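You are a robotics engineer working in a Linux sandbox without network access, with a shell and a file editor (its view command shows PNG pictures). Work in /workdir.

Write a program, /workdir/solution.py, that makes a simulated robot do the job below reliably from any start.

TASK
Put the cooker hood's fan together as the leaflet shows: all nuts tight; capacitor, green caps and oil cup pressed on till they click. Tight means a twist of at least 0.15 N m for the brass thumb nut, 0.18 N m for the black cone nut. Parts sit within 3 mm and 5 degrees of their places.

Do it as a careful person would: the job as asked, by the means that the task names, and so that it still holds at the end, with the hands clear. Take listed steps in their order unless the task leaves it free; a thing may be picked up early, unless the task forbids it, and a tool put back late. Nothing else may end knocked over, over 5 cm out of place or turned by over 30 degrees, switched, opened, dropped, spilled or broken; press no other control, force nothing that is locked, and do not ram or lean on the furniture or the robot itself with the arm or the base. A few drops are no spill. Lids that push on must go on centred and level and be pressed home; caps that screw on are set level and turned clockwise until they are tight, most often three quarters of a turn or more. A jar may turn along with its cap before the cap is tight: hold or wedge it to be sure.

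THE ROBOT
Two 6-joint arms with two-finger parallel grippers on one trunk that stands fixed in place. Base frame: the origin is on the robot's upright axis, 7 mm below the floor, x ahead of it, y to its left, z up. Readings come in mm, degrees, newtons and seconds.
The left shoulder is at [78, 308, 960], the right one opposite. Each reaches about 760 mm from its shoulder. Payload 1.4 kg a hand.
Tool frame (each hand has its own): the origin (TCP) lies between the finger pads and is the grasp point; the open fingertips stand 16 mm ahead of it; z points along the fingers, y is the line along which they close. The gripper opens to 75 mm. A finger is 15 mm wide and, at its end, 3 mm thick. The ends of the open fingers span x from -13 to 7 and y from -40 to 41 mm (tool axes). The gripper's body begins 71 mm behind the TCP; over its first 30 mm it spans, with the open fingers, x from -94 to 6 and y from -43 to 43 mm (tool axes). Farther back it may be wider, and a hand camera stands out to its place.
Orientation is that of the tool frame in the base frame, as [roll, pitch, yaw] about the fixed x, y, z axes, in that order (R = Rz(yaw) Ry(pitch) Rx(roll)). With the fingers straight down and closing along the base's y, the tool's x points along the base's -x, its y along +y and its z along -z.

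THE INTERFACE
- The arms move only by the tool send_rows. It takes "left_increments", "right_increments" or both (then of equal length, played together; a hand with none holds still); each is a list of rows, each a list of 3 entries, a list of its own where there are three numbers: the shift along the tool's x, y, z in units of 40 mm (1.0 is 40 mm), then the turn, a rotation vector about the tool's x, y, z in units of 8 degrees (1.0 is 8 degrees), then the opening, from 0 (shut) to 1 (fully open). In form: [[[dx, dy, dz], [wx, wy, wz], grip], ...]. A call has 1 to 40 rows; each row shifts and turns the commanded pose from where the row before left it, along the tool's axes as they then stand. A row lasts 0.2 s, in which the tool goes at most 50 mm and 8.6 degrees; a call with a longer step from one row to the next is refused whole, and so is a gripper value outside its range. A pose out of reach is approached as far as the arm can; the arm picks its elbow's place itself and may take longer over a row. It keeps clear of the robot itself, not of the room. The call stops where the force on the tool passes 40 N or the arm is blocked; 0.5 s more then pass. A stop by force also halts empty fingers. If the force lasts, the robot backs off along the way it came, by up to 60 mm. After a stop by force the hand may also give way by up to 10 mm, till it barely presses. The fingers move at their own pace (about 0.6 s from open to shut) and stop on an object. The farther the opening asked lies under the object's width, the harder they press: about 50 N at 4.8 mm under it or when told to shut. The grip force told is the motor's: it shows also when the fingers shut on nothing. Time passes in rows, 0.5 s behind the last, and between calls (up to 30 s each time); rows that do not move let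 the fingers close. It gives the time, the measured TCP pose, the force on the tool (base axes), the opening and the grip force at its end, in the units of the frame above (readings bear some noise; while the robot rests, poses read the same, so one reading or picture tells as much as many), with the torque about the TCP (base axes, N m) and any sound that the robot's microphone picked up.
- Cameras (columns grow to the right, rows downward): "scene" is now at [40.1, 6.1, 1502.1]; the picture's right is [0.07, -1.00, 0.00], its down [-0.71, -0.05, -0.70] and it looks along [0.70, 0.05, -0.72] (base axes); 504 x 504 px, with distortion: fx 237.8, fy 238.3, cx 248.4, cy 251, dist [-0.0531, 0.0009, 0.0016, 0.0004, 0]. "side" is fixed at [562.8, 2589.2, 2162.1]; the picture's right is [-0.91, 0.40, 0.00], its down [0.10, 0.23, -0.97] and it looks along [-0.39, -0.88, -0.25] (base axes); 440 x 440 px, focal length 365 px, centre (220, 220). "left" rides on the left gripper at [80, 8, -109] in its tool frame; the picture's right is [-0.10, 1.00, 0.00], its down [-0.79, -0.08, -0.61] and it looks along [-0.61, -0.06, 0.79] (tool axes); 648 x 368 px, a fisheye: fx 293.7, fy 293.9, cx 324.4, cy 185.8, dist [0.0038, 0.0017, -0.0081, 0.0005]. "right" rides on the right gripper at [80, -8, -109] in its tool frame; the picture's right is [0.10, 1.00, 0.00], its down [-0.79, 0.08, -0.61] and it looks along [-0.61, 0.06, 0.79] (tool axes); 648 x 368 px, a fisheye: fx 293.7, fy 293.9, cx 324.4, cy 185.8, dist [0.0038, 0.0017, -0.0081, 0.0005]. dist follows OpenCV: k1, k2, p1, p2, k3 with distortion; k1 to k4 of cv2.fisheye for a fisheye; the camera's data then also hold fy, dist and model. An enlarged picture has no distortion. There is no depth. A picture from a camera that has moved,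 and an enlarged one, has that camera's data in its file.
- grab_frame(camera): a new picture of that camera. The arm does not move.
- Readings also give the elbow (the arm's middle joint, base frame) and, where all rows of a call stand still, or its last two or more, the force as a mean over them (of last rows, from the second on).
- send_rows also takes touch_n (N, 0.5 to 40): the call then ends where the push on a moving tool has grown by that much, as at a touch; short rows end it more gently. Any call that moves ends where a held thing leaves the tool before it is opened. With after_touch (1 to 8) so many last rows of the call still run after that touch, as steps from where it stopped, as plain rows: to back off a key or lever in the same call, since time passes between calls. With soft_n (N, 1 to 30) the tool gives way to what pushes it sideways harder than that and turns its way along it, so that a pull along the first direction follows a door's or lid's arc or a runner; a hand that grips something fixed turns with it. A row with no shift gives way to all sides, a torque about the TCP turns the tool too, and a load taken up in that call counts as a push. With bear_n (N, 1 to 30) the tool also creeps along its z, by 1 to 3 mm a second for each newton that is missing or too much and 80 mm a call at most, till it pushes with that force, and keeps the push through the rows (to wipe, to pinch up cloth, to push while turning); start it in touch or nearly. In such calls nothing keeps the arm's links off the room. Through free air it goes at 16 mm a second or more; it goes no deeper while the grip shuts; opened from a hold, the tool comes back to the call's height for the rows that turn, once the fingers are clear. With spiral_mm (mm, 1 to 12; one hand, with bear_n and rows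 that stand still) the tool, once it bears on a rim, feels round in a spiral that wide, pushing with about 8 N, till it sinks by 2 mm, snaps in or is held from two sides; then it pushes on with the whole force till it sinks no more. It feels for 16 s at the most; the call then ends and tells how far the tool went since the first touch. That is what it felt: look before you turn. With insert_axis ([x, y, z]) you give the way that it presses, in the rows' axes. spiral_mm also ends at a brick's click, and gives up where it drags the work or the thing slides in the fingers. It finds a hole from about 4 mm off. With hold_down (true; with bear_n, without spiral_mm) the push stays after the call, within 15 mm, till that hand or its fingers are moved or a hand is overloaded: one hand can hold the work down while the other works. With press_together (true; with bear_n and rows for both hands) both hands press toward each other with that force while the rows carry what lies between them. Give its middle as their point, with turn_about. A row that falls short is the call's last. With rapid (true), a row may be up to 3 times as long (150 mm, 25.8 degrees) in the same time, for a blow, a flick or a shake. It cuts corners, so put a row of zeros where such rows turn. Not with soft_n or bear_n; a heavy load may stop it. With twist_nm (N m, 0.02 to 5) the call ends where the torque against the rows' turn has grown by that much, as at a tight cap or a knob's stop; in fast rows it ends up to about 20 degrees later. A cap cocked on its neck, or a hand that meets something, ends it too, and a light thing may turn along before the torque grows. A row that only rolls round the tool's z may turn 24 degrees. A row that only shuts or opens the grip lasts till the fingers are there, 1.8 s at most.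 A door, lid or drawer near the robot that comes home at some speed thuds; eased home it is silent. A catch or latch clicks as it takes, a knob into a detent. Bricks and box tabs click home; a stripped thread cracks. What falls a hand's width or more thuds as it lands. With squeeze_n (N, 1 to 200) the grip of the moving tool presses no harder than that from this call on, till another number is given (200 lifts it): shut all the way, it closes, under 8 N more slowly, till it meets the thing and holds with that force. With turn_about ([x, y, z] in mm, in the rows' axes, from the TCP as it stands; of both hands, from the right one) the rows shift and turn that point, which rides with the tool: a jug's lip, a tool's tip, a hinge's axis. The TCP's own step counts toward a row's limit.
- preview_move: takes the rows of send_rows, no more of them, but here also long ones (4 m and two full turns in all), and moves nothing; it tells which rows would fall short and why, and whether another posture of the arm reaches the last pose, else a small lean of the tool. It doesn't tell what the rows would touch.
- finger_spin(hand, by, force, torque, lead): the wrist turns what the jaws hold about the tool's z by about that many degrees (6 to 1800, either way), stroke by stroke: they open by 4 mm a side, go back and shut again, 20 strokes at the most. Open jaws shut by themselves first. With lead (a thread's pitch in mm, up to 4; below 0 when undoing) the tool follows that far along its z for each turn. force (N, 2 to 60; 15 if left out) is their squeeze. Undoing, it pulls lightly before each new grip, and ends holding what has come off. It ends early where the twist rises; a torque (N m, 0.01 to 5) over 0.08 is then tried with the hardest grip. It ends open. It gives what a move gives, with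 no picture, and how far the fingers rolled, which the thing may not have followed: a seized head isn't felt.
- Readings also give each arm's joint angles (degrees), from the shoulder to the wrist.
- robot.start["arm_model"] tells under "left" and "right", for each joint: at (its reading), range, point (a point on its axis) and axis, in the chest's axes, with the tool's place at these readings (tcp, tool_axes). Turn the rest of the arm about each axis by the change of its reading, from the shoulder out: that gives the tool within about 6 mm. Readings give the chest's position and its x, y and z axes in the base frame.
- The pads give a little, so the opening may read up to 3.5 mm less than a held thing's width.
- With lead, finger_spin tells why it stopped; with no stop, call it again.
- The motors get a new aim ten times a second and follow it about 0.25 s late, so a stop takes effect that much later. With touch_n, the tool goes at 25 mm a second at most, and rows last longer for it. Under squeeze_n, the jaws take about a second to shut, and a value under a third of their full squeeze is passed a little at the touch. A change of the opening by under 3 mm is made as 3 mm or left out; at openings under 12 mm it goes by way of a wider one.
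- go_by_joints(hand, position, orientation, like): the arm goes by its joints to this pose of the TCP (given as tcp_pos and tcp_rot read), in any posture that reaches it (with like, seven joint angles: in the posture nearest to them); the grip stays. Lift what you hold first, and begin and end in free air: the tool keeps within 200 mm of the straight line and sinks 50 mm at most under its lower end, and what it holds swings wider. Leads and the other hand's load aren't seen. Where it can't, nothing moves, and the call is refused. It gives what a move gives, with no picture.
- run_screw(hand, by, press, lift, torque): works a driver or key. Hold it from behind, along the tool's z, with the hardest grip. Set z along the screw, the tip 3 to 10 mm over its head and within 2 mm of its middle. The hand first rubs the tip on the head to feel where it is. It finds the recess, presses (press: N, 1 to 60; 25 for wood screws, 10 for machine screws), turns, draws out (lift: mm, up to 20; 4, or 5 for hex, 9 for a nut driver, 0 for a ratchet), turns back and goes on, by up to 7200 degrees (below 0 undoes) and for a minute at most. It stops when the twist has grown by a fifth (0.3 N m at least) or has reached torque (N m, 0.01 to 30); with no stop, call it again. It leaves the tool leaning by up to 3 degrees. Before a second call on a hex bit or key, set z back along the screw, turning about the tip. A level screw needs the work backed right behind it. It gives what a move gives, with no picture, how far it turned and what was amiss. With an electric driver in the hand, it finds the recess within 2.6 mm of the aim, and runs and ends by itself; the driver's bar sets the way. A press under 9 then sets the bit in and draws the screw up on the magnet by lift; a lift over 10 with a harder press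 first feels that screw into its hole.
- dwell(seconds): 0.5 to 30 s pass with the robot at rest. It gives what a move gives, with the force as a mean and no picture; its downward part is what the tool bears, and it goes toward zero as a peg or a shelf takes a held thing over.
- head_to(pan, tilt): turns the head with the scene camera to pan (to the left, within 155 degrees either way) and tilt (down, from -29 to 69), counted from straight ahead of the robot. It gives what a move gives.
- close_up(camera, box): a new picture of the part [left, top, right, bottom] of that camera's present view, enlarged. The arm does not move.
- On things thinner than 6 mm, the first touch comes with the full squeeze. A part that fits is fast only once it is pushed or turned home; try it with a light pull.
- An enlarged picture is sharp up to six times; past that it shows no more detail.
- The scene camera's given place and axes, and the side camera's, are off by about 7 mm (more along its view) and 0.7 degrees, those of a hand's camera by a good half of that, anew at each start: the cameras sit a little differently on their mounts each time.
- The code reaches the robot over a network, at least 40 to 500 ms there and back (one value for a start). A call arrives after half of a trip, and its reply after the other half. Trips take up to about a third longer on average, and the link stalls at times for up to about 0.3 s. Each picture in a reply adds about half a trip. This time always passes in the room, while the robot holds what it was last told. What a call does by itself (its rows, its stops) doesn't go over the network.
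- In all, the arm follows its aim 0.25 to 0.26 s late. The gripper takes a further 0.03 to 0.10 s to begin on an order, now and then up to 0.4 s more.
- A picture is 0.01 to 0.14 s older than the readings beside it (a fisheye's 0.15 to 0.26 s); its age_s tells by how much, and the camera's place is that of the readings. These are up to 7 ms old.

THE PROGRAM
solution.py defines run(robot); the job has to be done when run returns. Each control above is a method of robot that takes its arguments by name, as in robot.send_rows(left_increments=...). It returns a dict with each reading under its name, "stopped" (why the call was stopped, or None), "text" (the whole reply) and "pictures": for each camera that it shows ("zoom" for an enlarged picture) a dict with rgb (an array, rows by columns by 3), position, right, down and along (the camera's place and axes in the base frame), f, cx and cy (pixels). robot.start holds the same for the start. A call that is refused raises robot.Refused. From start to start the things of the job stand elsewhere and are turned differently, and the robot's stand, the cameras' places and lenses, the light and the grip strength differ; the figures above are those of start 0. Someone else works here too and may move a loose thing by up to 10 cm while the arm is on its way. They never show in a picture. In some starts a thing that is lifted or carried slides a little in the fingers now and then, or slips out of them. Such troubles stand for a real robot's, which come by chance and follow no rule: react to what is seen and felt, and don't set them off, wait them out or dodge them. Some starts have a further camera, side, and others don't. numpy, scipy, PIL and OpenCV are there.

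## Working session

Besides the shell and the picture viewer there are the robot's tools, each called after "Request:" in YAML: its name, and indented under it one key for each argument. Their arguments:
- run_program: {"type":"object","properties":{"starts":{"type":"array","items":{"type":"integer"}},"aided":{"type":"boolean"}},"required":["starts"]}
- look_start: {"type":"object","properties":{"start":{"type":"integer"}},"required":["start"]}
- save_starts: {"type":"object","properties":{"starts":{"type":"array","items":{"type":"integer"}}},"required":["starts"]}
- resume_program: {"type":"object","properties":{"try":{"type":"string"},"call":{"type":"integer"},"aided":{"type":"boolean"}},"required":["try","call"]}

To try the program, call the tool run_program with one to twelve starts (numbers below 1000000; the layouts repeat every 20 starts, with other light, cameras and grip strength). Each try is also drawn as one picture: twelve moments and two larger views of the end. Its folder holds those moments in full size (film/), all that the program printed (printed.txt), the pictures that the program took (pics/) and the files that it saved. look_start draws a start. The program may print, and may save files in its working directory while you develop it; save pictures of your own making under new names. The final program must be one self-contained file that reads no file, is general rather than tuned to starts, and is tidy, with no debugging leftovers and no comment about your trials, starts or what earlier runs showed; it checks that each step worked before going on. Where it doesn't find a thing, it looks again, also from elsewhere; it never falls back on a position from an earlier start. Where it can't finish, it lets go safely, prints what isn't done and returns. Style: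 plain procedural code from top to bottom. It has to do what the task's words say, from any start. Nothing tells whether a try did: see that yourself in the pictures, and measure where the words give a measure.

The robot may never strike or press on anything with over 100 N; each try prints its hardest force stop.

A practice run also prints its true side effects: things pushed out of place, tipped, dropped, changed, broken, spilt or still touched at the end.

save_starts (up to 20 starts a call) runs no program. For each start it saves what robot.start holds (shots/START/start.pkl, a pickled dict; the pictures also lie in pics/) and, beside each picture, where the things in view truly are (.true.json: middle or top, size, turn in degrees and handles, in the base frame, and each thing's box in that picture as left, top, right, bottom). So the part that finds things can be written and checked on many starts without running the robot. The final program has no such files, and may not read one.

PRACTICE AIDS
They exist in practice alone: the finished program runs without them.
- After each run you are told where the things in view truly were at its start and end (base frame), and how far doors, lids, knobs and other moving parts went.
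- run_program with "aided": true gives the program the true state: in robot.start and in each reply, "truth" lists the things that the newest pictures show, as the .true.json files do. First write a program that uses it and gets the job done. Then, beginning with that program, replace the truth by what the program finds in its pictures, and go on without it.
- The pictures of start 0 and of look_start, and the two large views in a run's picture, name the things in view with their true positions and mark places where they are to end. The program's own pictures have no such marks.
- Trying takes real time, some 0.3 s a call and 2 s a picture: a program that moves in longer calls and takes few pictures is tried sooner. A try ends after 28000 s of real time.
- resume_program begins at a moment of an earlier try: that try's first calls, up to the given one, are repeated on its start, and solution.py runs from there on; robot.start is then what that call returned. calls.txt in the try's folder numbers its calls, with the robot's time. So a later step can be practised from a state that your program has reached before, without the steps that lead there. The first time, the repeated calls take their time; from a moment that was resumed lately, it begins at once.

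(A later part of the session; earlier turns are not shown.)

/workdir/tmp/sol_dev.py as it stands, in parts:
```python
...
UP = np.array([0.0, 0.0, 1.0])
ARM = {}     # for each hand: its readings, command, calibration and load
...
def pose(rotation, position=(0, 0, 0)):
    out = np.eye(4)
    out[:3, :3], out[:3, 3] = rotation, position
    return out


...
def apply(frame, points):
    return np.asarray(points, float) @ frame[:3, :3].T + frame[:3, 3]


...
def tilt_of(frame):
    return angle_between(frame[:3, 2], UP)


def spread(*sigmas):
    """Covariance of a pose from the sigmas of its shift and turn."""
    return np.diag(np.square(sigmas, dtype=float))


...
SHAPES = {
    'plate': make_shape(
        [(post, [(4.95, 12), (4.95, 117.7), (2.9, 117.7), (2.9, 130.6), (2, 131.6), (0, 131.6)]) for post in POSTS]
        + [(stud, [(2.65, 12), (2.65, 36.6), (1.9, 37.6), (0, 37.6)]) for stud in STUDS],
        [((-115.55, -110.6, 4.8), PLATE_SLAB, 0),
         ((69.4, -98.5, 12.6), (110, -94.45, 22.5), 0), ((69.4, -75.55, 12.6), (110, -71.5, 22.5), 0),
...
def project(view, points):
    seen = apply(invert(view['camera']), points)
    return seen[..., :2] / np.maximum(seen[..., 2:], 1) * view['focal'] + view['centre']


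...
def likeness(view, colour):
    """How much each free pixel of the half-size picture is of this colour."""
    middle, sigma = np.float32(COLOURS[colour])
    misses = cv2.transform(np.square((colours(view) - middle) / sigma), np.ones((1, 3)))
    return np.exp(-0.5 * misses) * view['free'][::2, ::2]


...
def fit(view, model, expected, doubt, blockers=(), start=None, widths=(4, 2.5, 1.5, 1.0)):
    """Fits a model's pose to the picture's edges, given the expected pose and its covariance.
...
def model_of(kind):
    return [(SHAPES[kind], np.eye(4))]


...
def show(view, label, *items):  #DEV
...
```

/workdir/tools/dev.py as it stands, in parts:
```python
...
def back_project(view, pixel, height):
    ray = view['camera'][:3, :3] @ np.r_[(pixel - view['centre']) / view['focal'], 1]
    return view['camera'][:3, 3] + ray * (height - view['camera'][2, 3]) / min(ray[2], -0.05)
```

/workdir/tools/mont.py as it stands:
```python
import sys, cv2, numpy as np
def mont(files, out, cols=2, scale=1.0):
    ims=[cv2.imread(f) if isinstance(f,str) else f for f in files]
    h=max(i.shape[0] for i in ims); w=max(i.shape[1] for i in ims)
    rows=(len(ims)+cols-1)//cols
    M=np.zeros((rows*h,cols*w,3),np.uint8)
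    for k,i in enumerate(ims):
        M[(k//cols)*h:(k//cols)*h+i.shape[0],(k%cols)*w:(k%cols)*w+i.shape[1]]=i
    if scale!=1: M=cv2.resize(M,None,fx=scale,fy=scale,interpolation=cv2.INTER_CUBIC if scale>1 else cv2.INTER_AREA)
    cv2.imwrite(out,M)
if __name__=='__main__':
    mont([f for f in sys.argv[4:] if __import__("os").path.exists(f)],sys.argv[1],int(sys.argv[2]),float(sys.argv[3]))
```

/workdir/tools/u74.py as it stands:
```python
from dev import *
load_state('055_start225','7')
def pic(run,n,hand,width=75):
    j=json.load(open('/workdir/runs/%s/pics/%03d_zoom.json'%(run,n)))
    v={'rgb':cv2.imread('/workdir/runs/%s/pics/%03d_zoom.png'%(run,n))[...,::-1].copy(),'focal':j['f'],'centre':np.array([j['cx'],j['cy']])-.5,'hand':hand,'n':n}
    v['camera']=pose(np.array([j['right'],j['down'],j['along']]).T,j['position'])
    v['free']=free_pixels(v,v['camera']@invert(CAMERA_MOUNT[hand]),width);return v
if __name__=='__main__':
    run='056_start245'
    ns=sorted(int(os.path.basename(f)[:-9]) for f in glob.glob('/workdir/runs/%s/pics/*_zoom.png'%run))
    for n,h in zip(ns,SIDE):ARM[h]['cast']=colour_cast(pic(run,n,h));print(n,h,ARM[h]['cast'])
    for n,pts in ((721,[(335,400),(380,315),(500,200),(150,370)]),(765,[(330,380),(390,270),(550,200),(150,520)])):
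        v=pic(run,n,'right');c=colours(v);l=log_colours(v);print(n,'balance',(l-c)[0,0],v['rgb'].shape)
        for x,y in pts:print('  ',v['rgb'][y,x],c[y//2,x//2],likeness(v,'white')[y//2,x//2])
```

View /workdir/tmp/m.png

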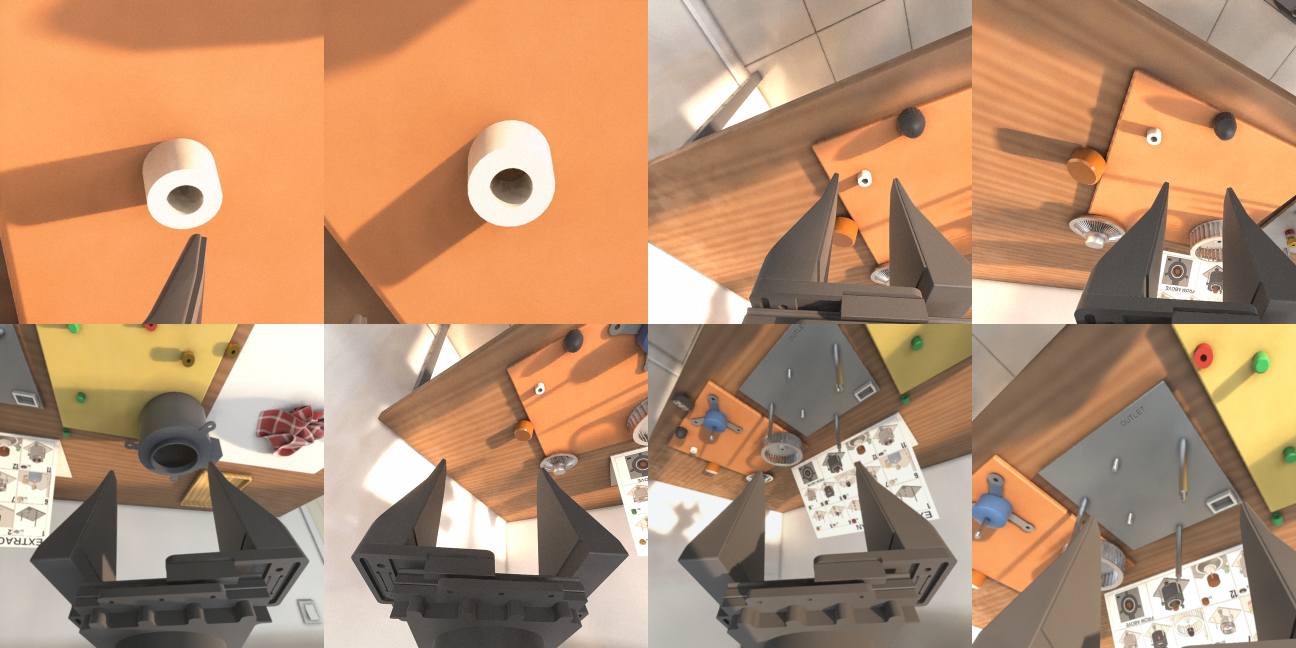

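```bash
cd /workdir/tools && cat > u75.py <<'EOF'
from u74 import *
ims=[]
for n,px in ((721,(365,368)),(765,(373,348))):
    v=pic('056_start245',n,'right');ARM['right']['cast']=np.array([.02,0])
    best=None
    for z in range(740,775,4):
        c=back_project(v,np.array(px),z);fr=pose(np.eye(3),c-6*UP)
        r=fit(v,model_of('spacer'),fr,spread(4,4,4,4,4,1),(),widths=(7,5,3.5,2.5,1.7,1.2,1))
        if best is None or r['support']>best['support']:best=r
    sh=SHAPES['spacer'];p=apply(best['pose'],.2*sh['centre']+.8*sh['skin']);co,ro=(project(v,p)//2).astype(int).T
    print(n,best['score'],best['pose'][:3,3],tilt_of(best['pose']),likeness(v,'white')[ro,co].mean())
    ims.append(show(v,'',(model_of('spacer'),best['pose'])))
cv2.imwrite('/workdir/tmp/m.png',np.hstack(ims))
EOF
python3 u75.py; cat ../runs/0{48,49,53,55}_start*/log.txt | grep 'inspect spacer' | awk '{print $7}' | sort -n | tr '\n' ' '; echo; cat ../runs/0{48,49,53,55}_start*/log.txt | grep 'candidate spacer' | awk '{if($(NF-1)>0.4)printf "%s/%s\n", $(NF-1),$(NF-2)}' | sort -n | tr '\n' ' '
```

```text
721 0.8629568414384104 [ 398.34 -343.45  746.9 ] 1.3687865975961664 0.23723155
765 0.7829737356625759 [ 401.25 -346.89  746.02] 1.2574496879184727 0.15470609
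0.0 0.08 0.51 0.55 0.71 0.72 0.74 0.75 0.76 0.76 0.76 0.78 0.79 0.79 0.81 0.81 0.83 0.84 0.85 0.85 0.86 0.86 0.87 0.87 0.87 0.88 0.88 0.89 0.9 0.9 0.91 0.91 0.92 0.92 0.93 0.93 0.94 0.94 0.94 0.96 0.96 0.97 0.97 0.97 0.97 
0.41/0.17 0.41/0.22 0.42/0.19 0.42/0.2 0.42/0.21 0.43/0.2 0.43/0.22 0.44/0.12 0.44/0.12 0.44/0.15 0.44/0.2 0.44/0.21 0.44/0.22 0.44/0.23 0.45/0.11 0.45/0.19 0.45/0.2 0.45/0.23 0.46/0.15 0.46/0.21 0.47/0.2 0.47/0.26 0.48/0.19 0.48/0.2 0.48/0.21 0.48/0.22 0.48/0.22 0.48/0.24 0.48/0.25 0.49/0.14 0.5/0.22 0.51/0.19 0.51/0.19 0.51/0.2 0.51/0.38 0.53/0.15 0.54/0.19 0.56/0.2 0.57/0.17 0.57/0.19 0.57/0.2 0.58/0.11 0.59/0.19 0.6/0.24 0.61/0.16 0.61/0.29 0.62/0.23 0.62/0.25 0.62/0.26 0.62/0.38 0.63/0.17 0.63/0.24 0.63/0.32 0.64/0.17 0.65/0.16 0.67/0.35 0.69/0.24 0.69/0.25 0.73/0.3 0.77/0.39 0.78/0.35 0.79/0.43 0.8/0.39 0.8/0.42 0.82/0.2 0.82/0.27 0.82/0.27 0.82/0.32 0.83/0.21 0.83/0.26 0.83/0.26 0.84/0.26 0.84/0.3 0.84/0.32 0.84/0.37 0.85/0.23 0.85/0.25 0.85/0.36 0.86/0.28 0.86/0.29 0.87/0.28 0.87/0.28 0.87/0.31 0.87/0.31 0.87/0.33 0.87/0.34 0.88/0.24 0.88/0.25 0.88/0.27 0.89/0.27 0.89/0.31 0.89/0.38 0.9/0.27 0.9/0.33 0.91/0.36 0.92/0.26 
```

View /workdir/tmp/m.png

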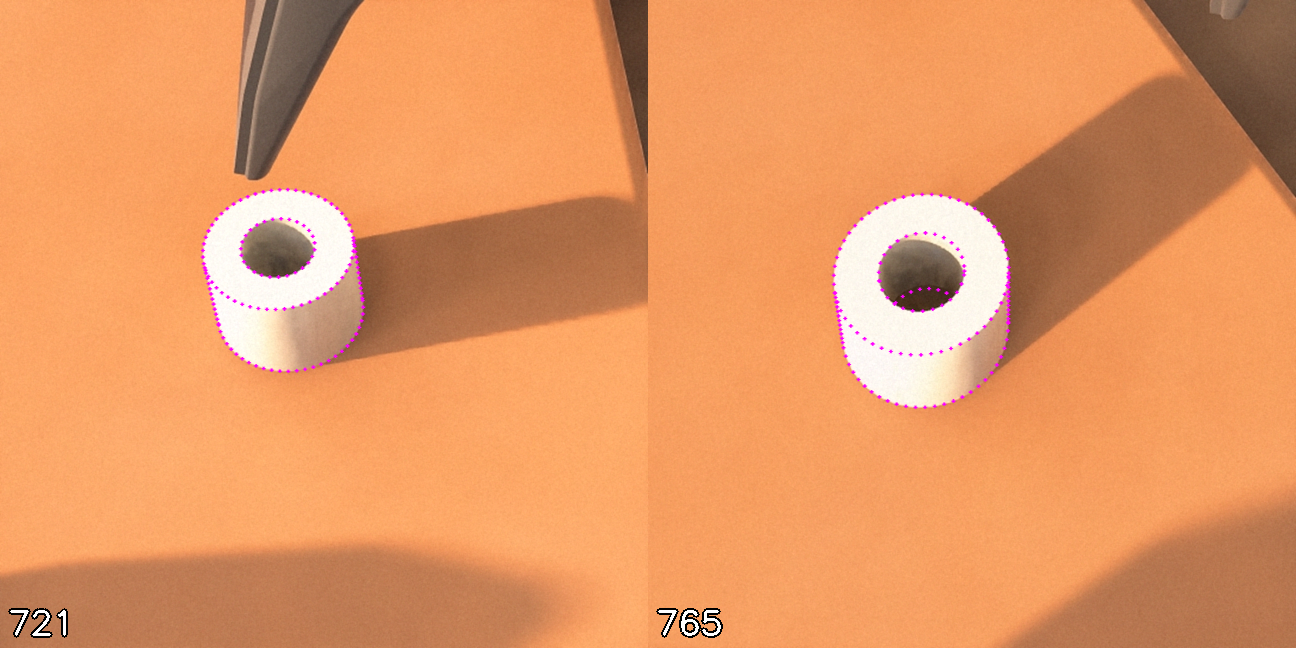

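```bash
cd /workdir/runs/056_start233 && awk 'NR>=1000{c=($4=="close_up")?"P":($4=="send_rows"?"r":"G"); printf "%s",c; if(NR%100==0)printf " %d\n",NR}' calls.txt; echo; F=$(ls pics | grep zoom.png | sort -n | tail -110 | head -80 | sed 's#^#pics/#'); echo $F | sed 's/pics\///g; s/_zoom.png//g'; python3 ../../tools/mont.py /workdir/tmp/m.png 10 0.22 $F
```

```text
r 1000
PrrrrrPrrrrrPrrPPrPrrPPrPrrrrrPrrPPrPrPrPrPrPrPrrPrrPrrPPrPrrrrrrrPPrrrPrPrrrrrPrrPPrPrPrPrPrPrPrPrP 1100
rPrPrPrPrrrrrPrrrrrrrPrPrPrrrrrPrrPrrrrrrPrPrrrrrPrrrrrPrrPPrPrrPPrrPrPrrrGGrGGrGGrGGrPrrPPrPrrrrrPr 1200
rPrrrGGrGGrGGrGGrPrrPPrPrrPrPrrrGGrGGrGGrGGrPrrPPrrPrPrrrPrrrrPrrPPPrrrrrPPrPrPrrrPrrPPrPrPrrrrrrPrr 1300
rPrrPPPrrrrrrrrrPPrrPrPrrrrrPPrPrrrrPPr
1055 1057 1061 1064 1065 1067 1069 1076 1082 1085 1086 1088 1091 1092 1094 1100 1103 1104 1106 1108 1110 1112 1114 1116 1119 1122 1125 1126 1128 1136 1137 1141 1143 1150 1153 1154 1156 1158 1160 1162 1164 1166 1168 1170 1172 1174 1176 1178 1184 1192 1194 1196 1202 1206 1213 1215 1221 1227 1230 1231 1233 1236 1237 1240 1242 1258 1261 1262 1264 1270 1273 1289 1292 1293 1295 1298 1301 1317 1320 1321
```

View /workdir/tmp/m.png

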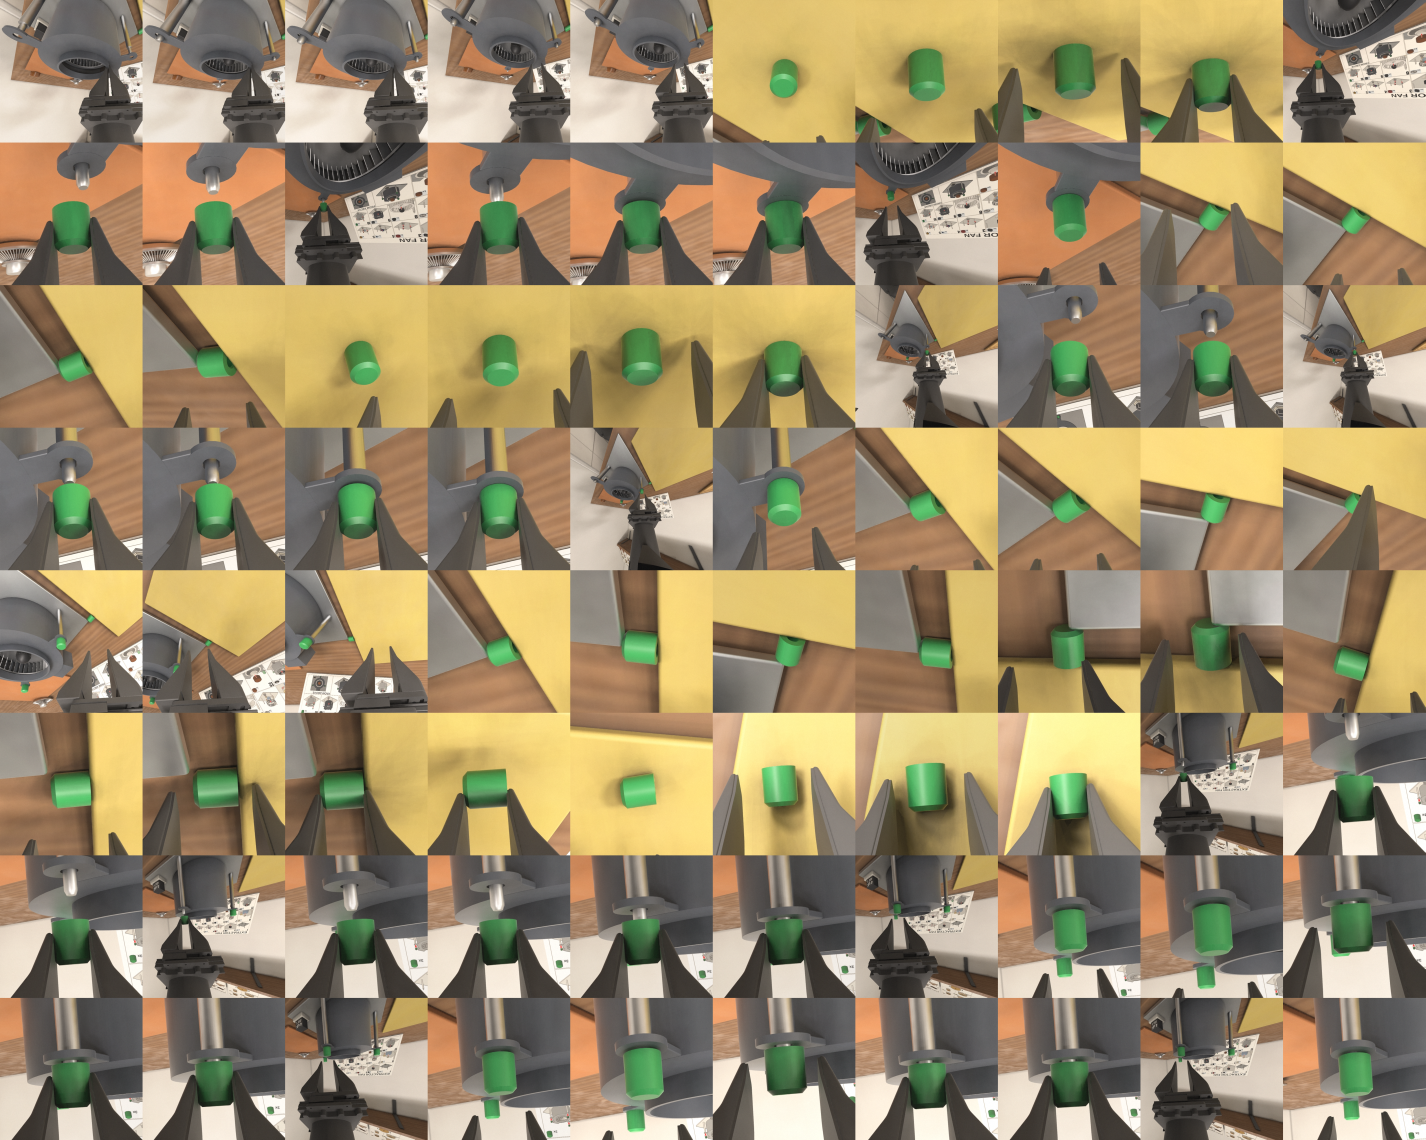

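```bash
cd /workdir && wc -l src/*.py && cat src/m9_run.py
```

```text
    82 src/base0.py
    81 src/exp0.py
    29 src/m0_head.py
   193 src/m1_geometry.py
   108 src/m2_shapes.py
   212 src/m3_arm.py
   193 src/m4_paths.py
   304 src/m5_vision.py
   146 src/m6_calibrate.py
   356 src/m7_find.py
   451 src/m8_handle.py
   395 src/m8b_seat.py
   106 src/m8c_screw.py
   129 src/m8d_plate.py
   205 src/m9_run.py
   118 src/vis0.py
  3108 total
# ---------------------------------------------------------------------- run

def wake(robot):
    """Sets up the records and takes both arms to their resting place."""
    cv2.setNumThreads(1)
    WORLD.clear()
    WORLD.update(robot=robot, plate={'kind': 'plate'}, parts=[], mats=[], walls=np.zeros((0, 3)),
                 clicked=False, surprise=None, slack=0, random=np.random.default_rng(1))
    for hand in SIDE:
        ARM[hand] = {'calibration': CALIBRATION_GUESS, 'stiction': np.full((2, 6), 0.5), 'opening': 75,
                     'part': None, 'failed grasps': [], 'camera offsets': []}
    take_readings(robot.start)
    for hand in SIDE:
        reset_command(hand)
        if DEV.get('resume'): continue  #DEV
        swing_to(hand, np.r_[ARM[hand]['q'][0], HOME[1:]])
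        swing_to(hand, HOME)
        ARM[hand]['cast'] = colour_cast(take_view(hand, FISHEYE_CENTRE, 184))
        note('cast', ARM[hand]['cast'])  #DEV


def next_loose(kind):
    """A loose part of this kind. If none is known, or if a big part has gone, it is looked for from other sides."""
    for roll in (15, -15, 0, None):
        lacking = [big for big in BIG_KINDS if not loose(big) + fitted(big)] + [kind] * (not loose(kind))
        if not lacking:
            break
        if roll is None:
            raise RuntimeError('the %s was not found' % lacking[0])
        take_stock(survey(roll))
    return min(loose(kind), key=lambda part: (part.get('tries', 0) // 4 - 2 * is_over_plate(middle_of(part)),
                                              middle_of(part)[0]))


def fetch_and_put_on(kind, place):
    """Gets a part of this kind onto its place, standing it upright first if need be."""
    home = home_of(kind, place)
    for attempt in range(16):
        review()
        part = next_loose(kind)
        part['tries'] = part.get('tries', 0) + 1
        WORLD['slack'] = 0.4 * np.clip(attempt - 4, 0, 7)
        if not inspect(part):
            continue
        level_plate()
        ways = {hand: placings(hand, kind, home) for hand in SIDE}
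        ease = {hand: min(ways[hand].values(), default=(999,))[0] for hand in SIDE}
        part['pose'] = levelled(part)
        plan = best_transfer(part, part['pose'], ways)
        note('PLAN', kind, plan, ease, time.process_time())  #DEV
        limit = min(ease.values()) + 45 + 12 * attempt
        if plan is None or plan[0] > limit:
            placer = min(SIDE, key=ease.get)
            if regrasp(part, placer, lambda at: (best_transfer(part, at, ways) or (999,))[0] < limit, plan is None):
                continue
        if plan is None:
            make_room_for(part)
            continue
        _, hand, grasp, yaw = plan
        if pick(hand, part, grasp):
            if put_on(hand, home @ pose(rot_z(yaw))):
                return hand, part, grasp
            put_aside(hand, grasp)
            if search_for_plate(hand):
                bring_plate()
    raise RuntimeError('the %s could not be put on' % kind)


def refit(hand, part, grasp):
    """Takes hold of a part that does not sit right, to press it again or to put it on anew."""
    only_press = part['kind'] in CLICKING and (WORLD['clicked'] or is_centred(part))
    seat = part.pop('seat')
    part.update(pose=WORLD['plate']['pose'] @ seat, refits=part.get('refits', 0) + 1)
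    if not take_hold(hand, part, grasp):
        part['seat'] = seat
    elif only_press:
        leave_on(hand, part['goal'])
    elif lift(hand, 28):
        put_on(hand, part['goal'])
    put_aside(hand, grasp)


def is_on(hand, part):
    """Measures how a part sits. If it does not show, looks for the plate and then for the part from elsewhere."""
    if measure_seat(hand, part):
        return True
    if search_for_plate(hand):
        bring_plate()
    return go_and_look(hand, middle_of(part), 170, part) and measure_seat(hand, part)


def secure(hand, part, grasp):
    """Checks a part that was put on, and sees to it that it is home and fast; tells whether it is."""
    kind = part['kind']
    for attempt in range(4):
        if 'seat' not in part or not is_on(hand, part):
            break
        if kind in SCREWED:
            if screw_down(part, attempt):
                return True
        elif is_centred(part) and is_down(part) and (WORLD['clicked'] or kind not in CLICKING or attempt > 1):
            return True
        elif attempt < 3:
            refit(hand, part, grasp)
    return False


def clear_for_housing():
    """Moves away the parts that the hands could hardly get at with the housing on the plate."""
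    housing = {'kind': 'housing', 'seat': home_of('housing', AXIS)}

    def is_shut_in(part):
        frame = levelled(part)
        WORLD['parts'].append(housing)
        count = sum(len(picks(hand, part, frame, tilts_near(frame), *loose('housing'))) for hand in SIDE)
        WORLD['parts'].pop()
        note('shut in?', part['kind'], count)  #DEV
        return count < 6

    for _ in range(6):
        near = [part for part in loose() if part['kind'] != 'housing'
                and length((middle_of(part) - middle_of(housing))[:2]) < 240]
        part = next(filter(is_shut_in, near), None)
        if part is None or not move_away(part):
            break


def mount(kind, place):
    """One step of the leaflet."""
    if kind == 'housing':
        clear_for_housing()
    for _ in range(4):
        hand, part, grasp = fetch_and_put_on(kind, place)
        if secure(hand, part, grasp):
            seat = shifted(part['goal'], (part['seat'] - part['goal'])[:3, 3] * (0.8, 0.8, 0))
            part.update(home=True, seat=seat, clicked=WORLD['clicked'])
            return
        note('NOT SECURED', kind)  #DEV
        search_for_plate(hand)
        if 'seat' in part:
            look_again(hand, part)
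    raise RuntimeError('the %s does not sit as it should' % kind)


def get_ready():
    """Calibrates the arms, finds the parts and brings the plate within reach."""
    calibrate()
    views = survey(0)
    map_table(views)
    take_stock(views)
    for kind, (count, *_) in LOOKS.items():
        if len(loose(kind)) < count:
            take_stock(survey(15))
            break
    save_state('stock')  #DEV
    bring_plate()
    save_state('plate')  #DEV


def report():
    """Says what was felt and heard at the nuts and the push fits."""
    twists = ['%.2f' % part['twist'] for kind in SCREWED for part in fitted(kind)]
    silent = [kind for kind in CLICKING for part in fitted(kind) if not part['clicked']]
    print('All parts are on. The thumb nuts and the cone nut took %s N m.' % ', '.join(twists))
    print('Pressed down, but with no click heard: %s.' % ', '.join(silent) if silent else 'All push fits clicked.')


def lower_and_let_go(hand):
    """Sets the held part on whatever is below it."""
    shape, hold = load_of(hand)
    middle, points = apply(tool_now(hand) @ hold, shape['centre']), obstacles()
    below = (np.hypot(*(points - middle).T[:2]) < shape['girth']) & (points[:, 2] < middle[2])
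    level = points[below, 2].max(initial=levels_near(middle, 2)[-1])
    rise(hand, -max(room_below(hand, level), 0), 6)
    let_go(hand, 12)
    rise(hand, 30)


def clear_hands():
    """Puts back what the hands still hold, and takes them away from the work."""
    for hand in SIDE:
        if is_holding(hand):
            set_down(hand, ARM[hand]['part']['pose'])
        if is_holding(hand):
            lower_and_let_go(hand)
    if 'table' in WORLD:
        park()


def run(robot):
    to_do = [(kind, place) for kind, (places, _, _) in STEPS.items() for place in places]
    try:
        wake(robot)
        get_ready()
        while to_do:
            note('==== STEP', 17 - len(to_do), to_do[0][0])  #DEV
            mount(*to_do[0])
            save_state(str(17 - len(to_do)))  #DEV
            to_do.pop(0)
        report()
    except Exception as trouble:
        DEV['step_at'] = DEV['calls'] = 0; note(traceback.format_exc())  #DEV
        print('Stopped: %s. Not done: %s.' % (trouble, ', '.join(kind for kind, _ in to_do)))
    with contextlib.suppress(robot.Refused):
        clear_hands()
```

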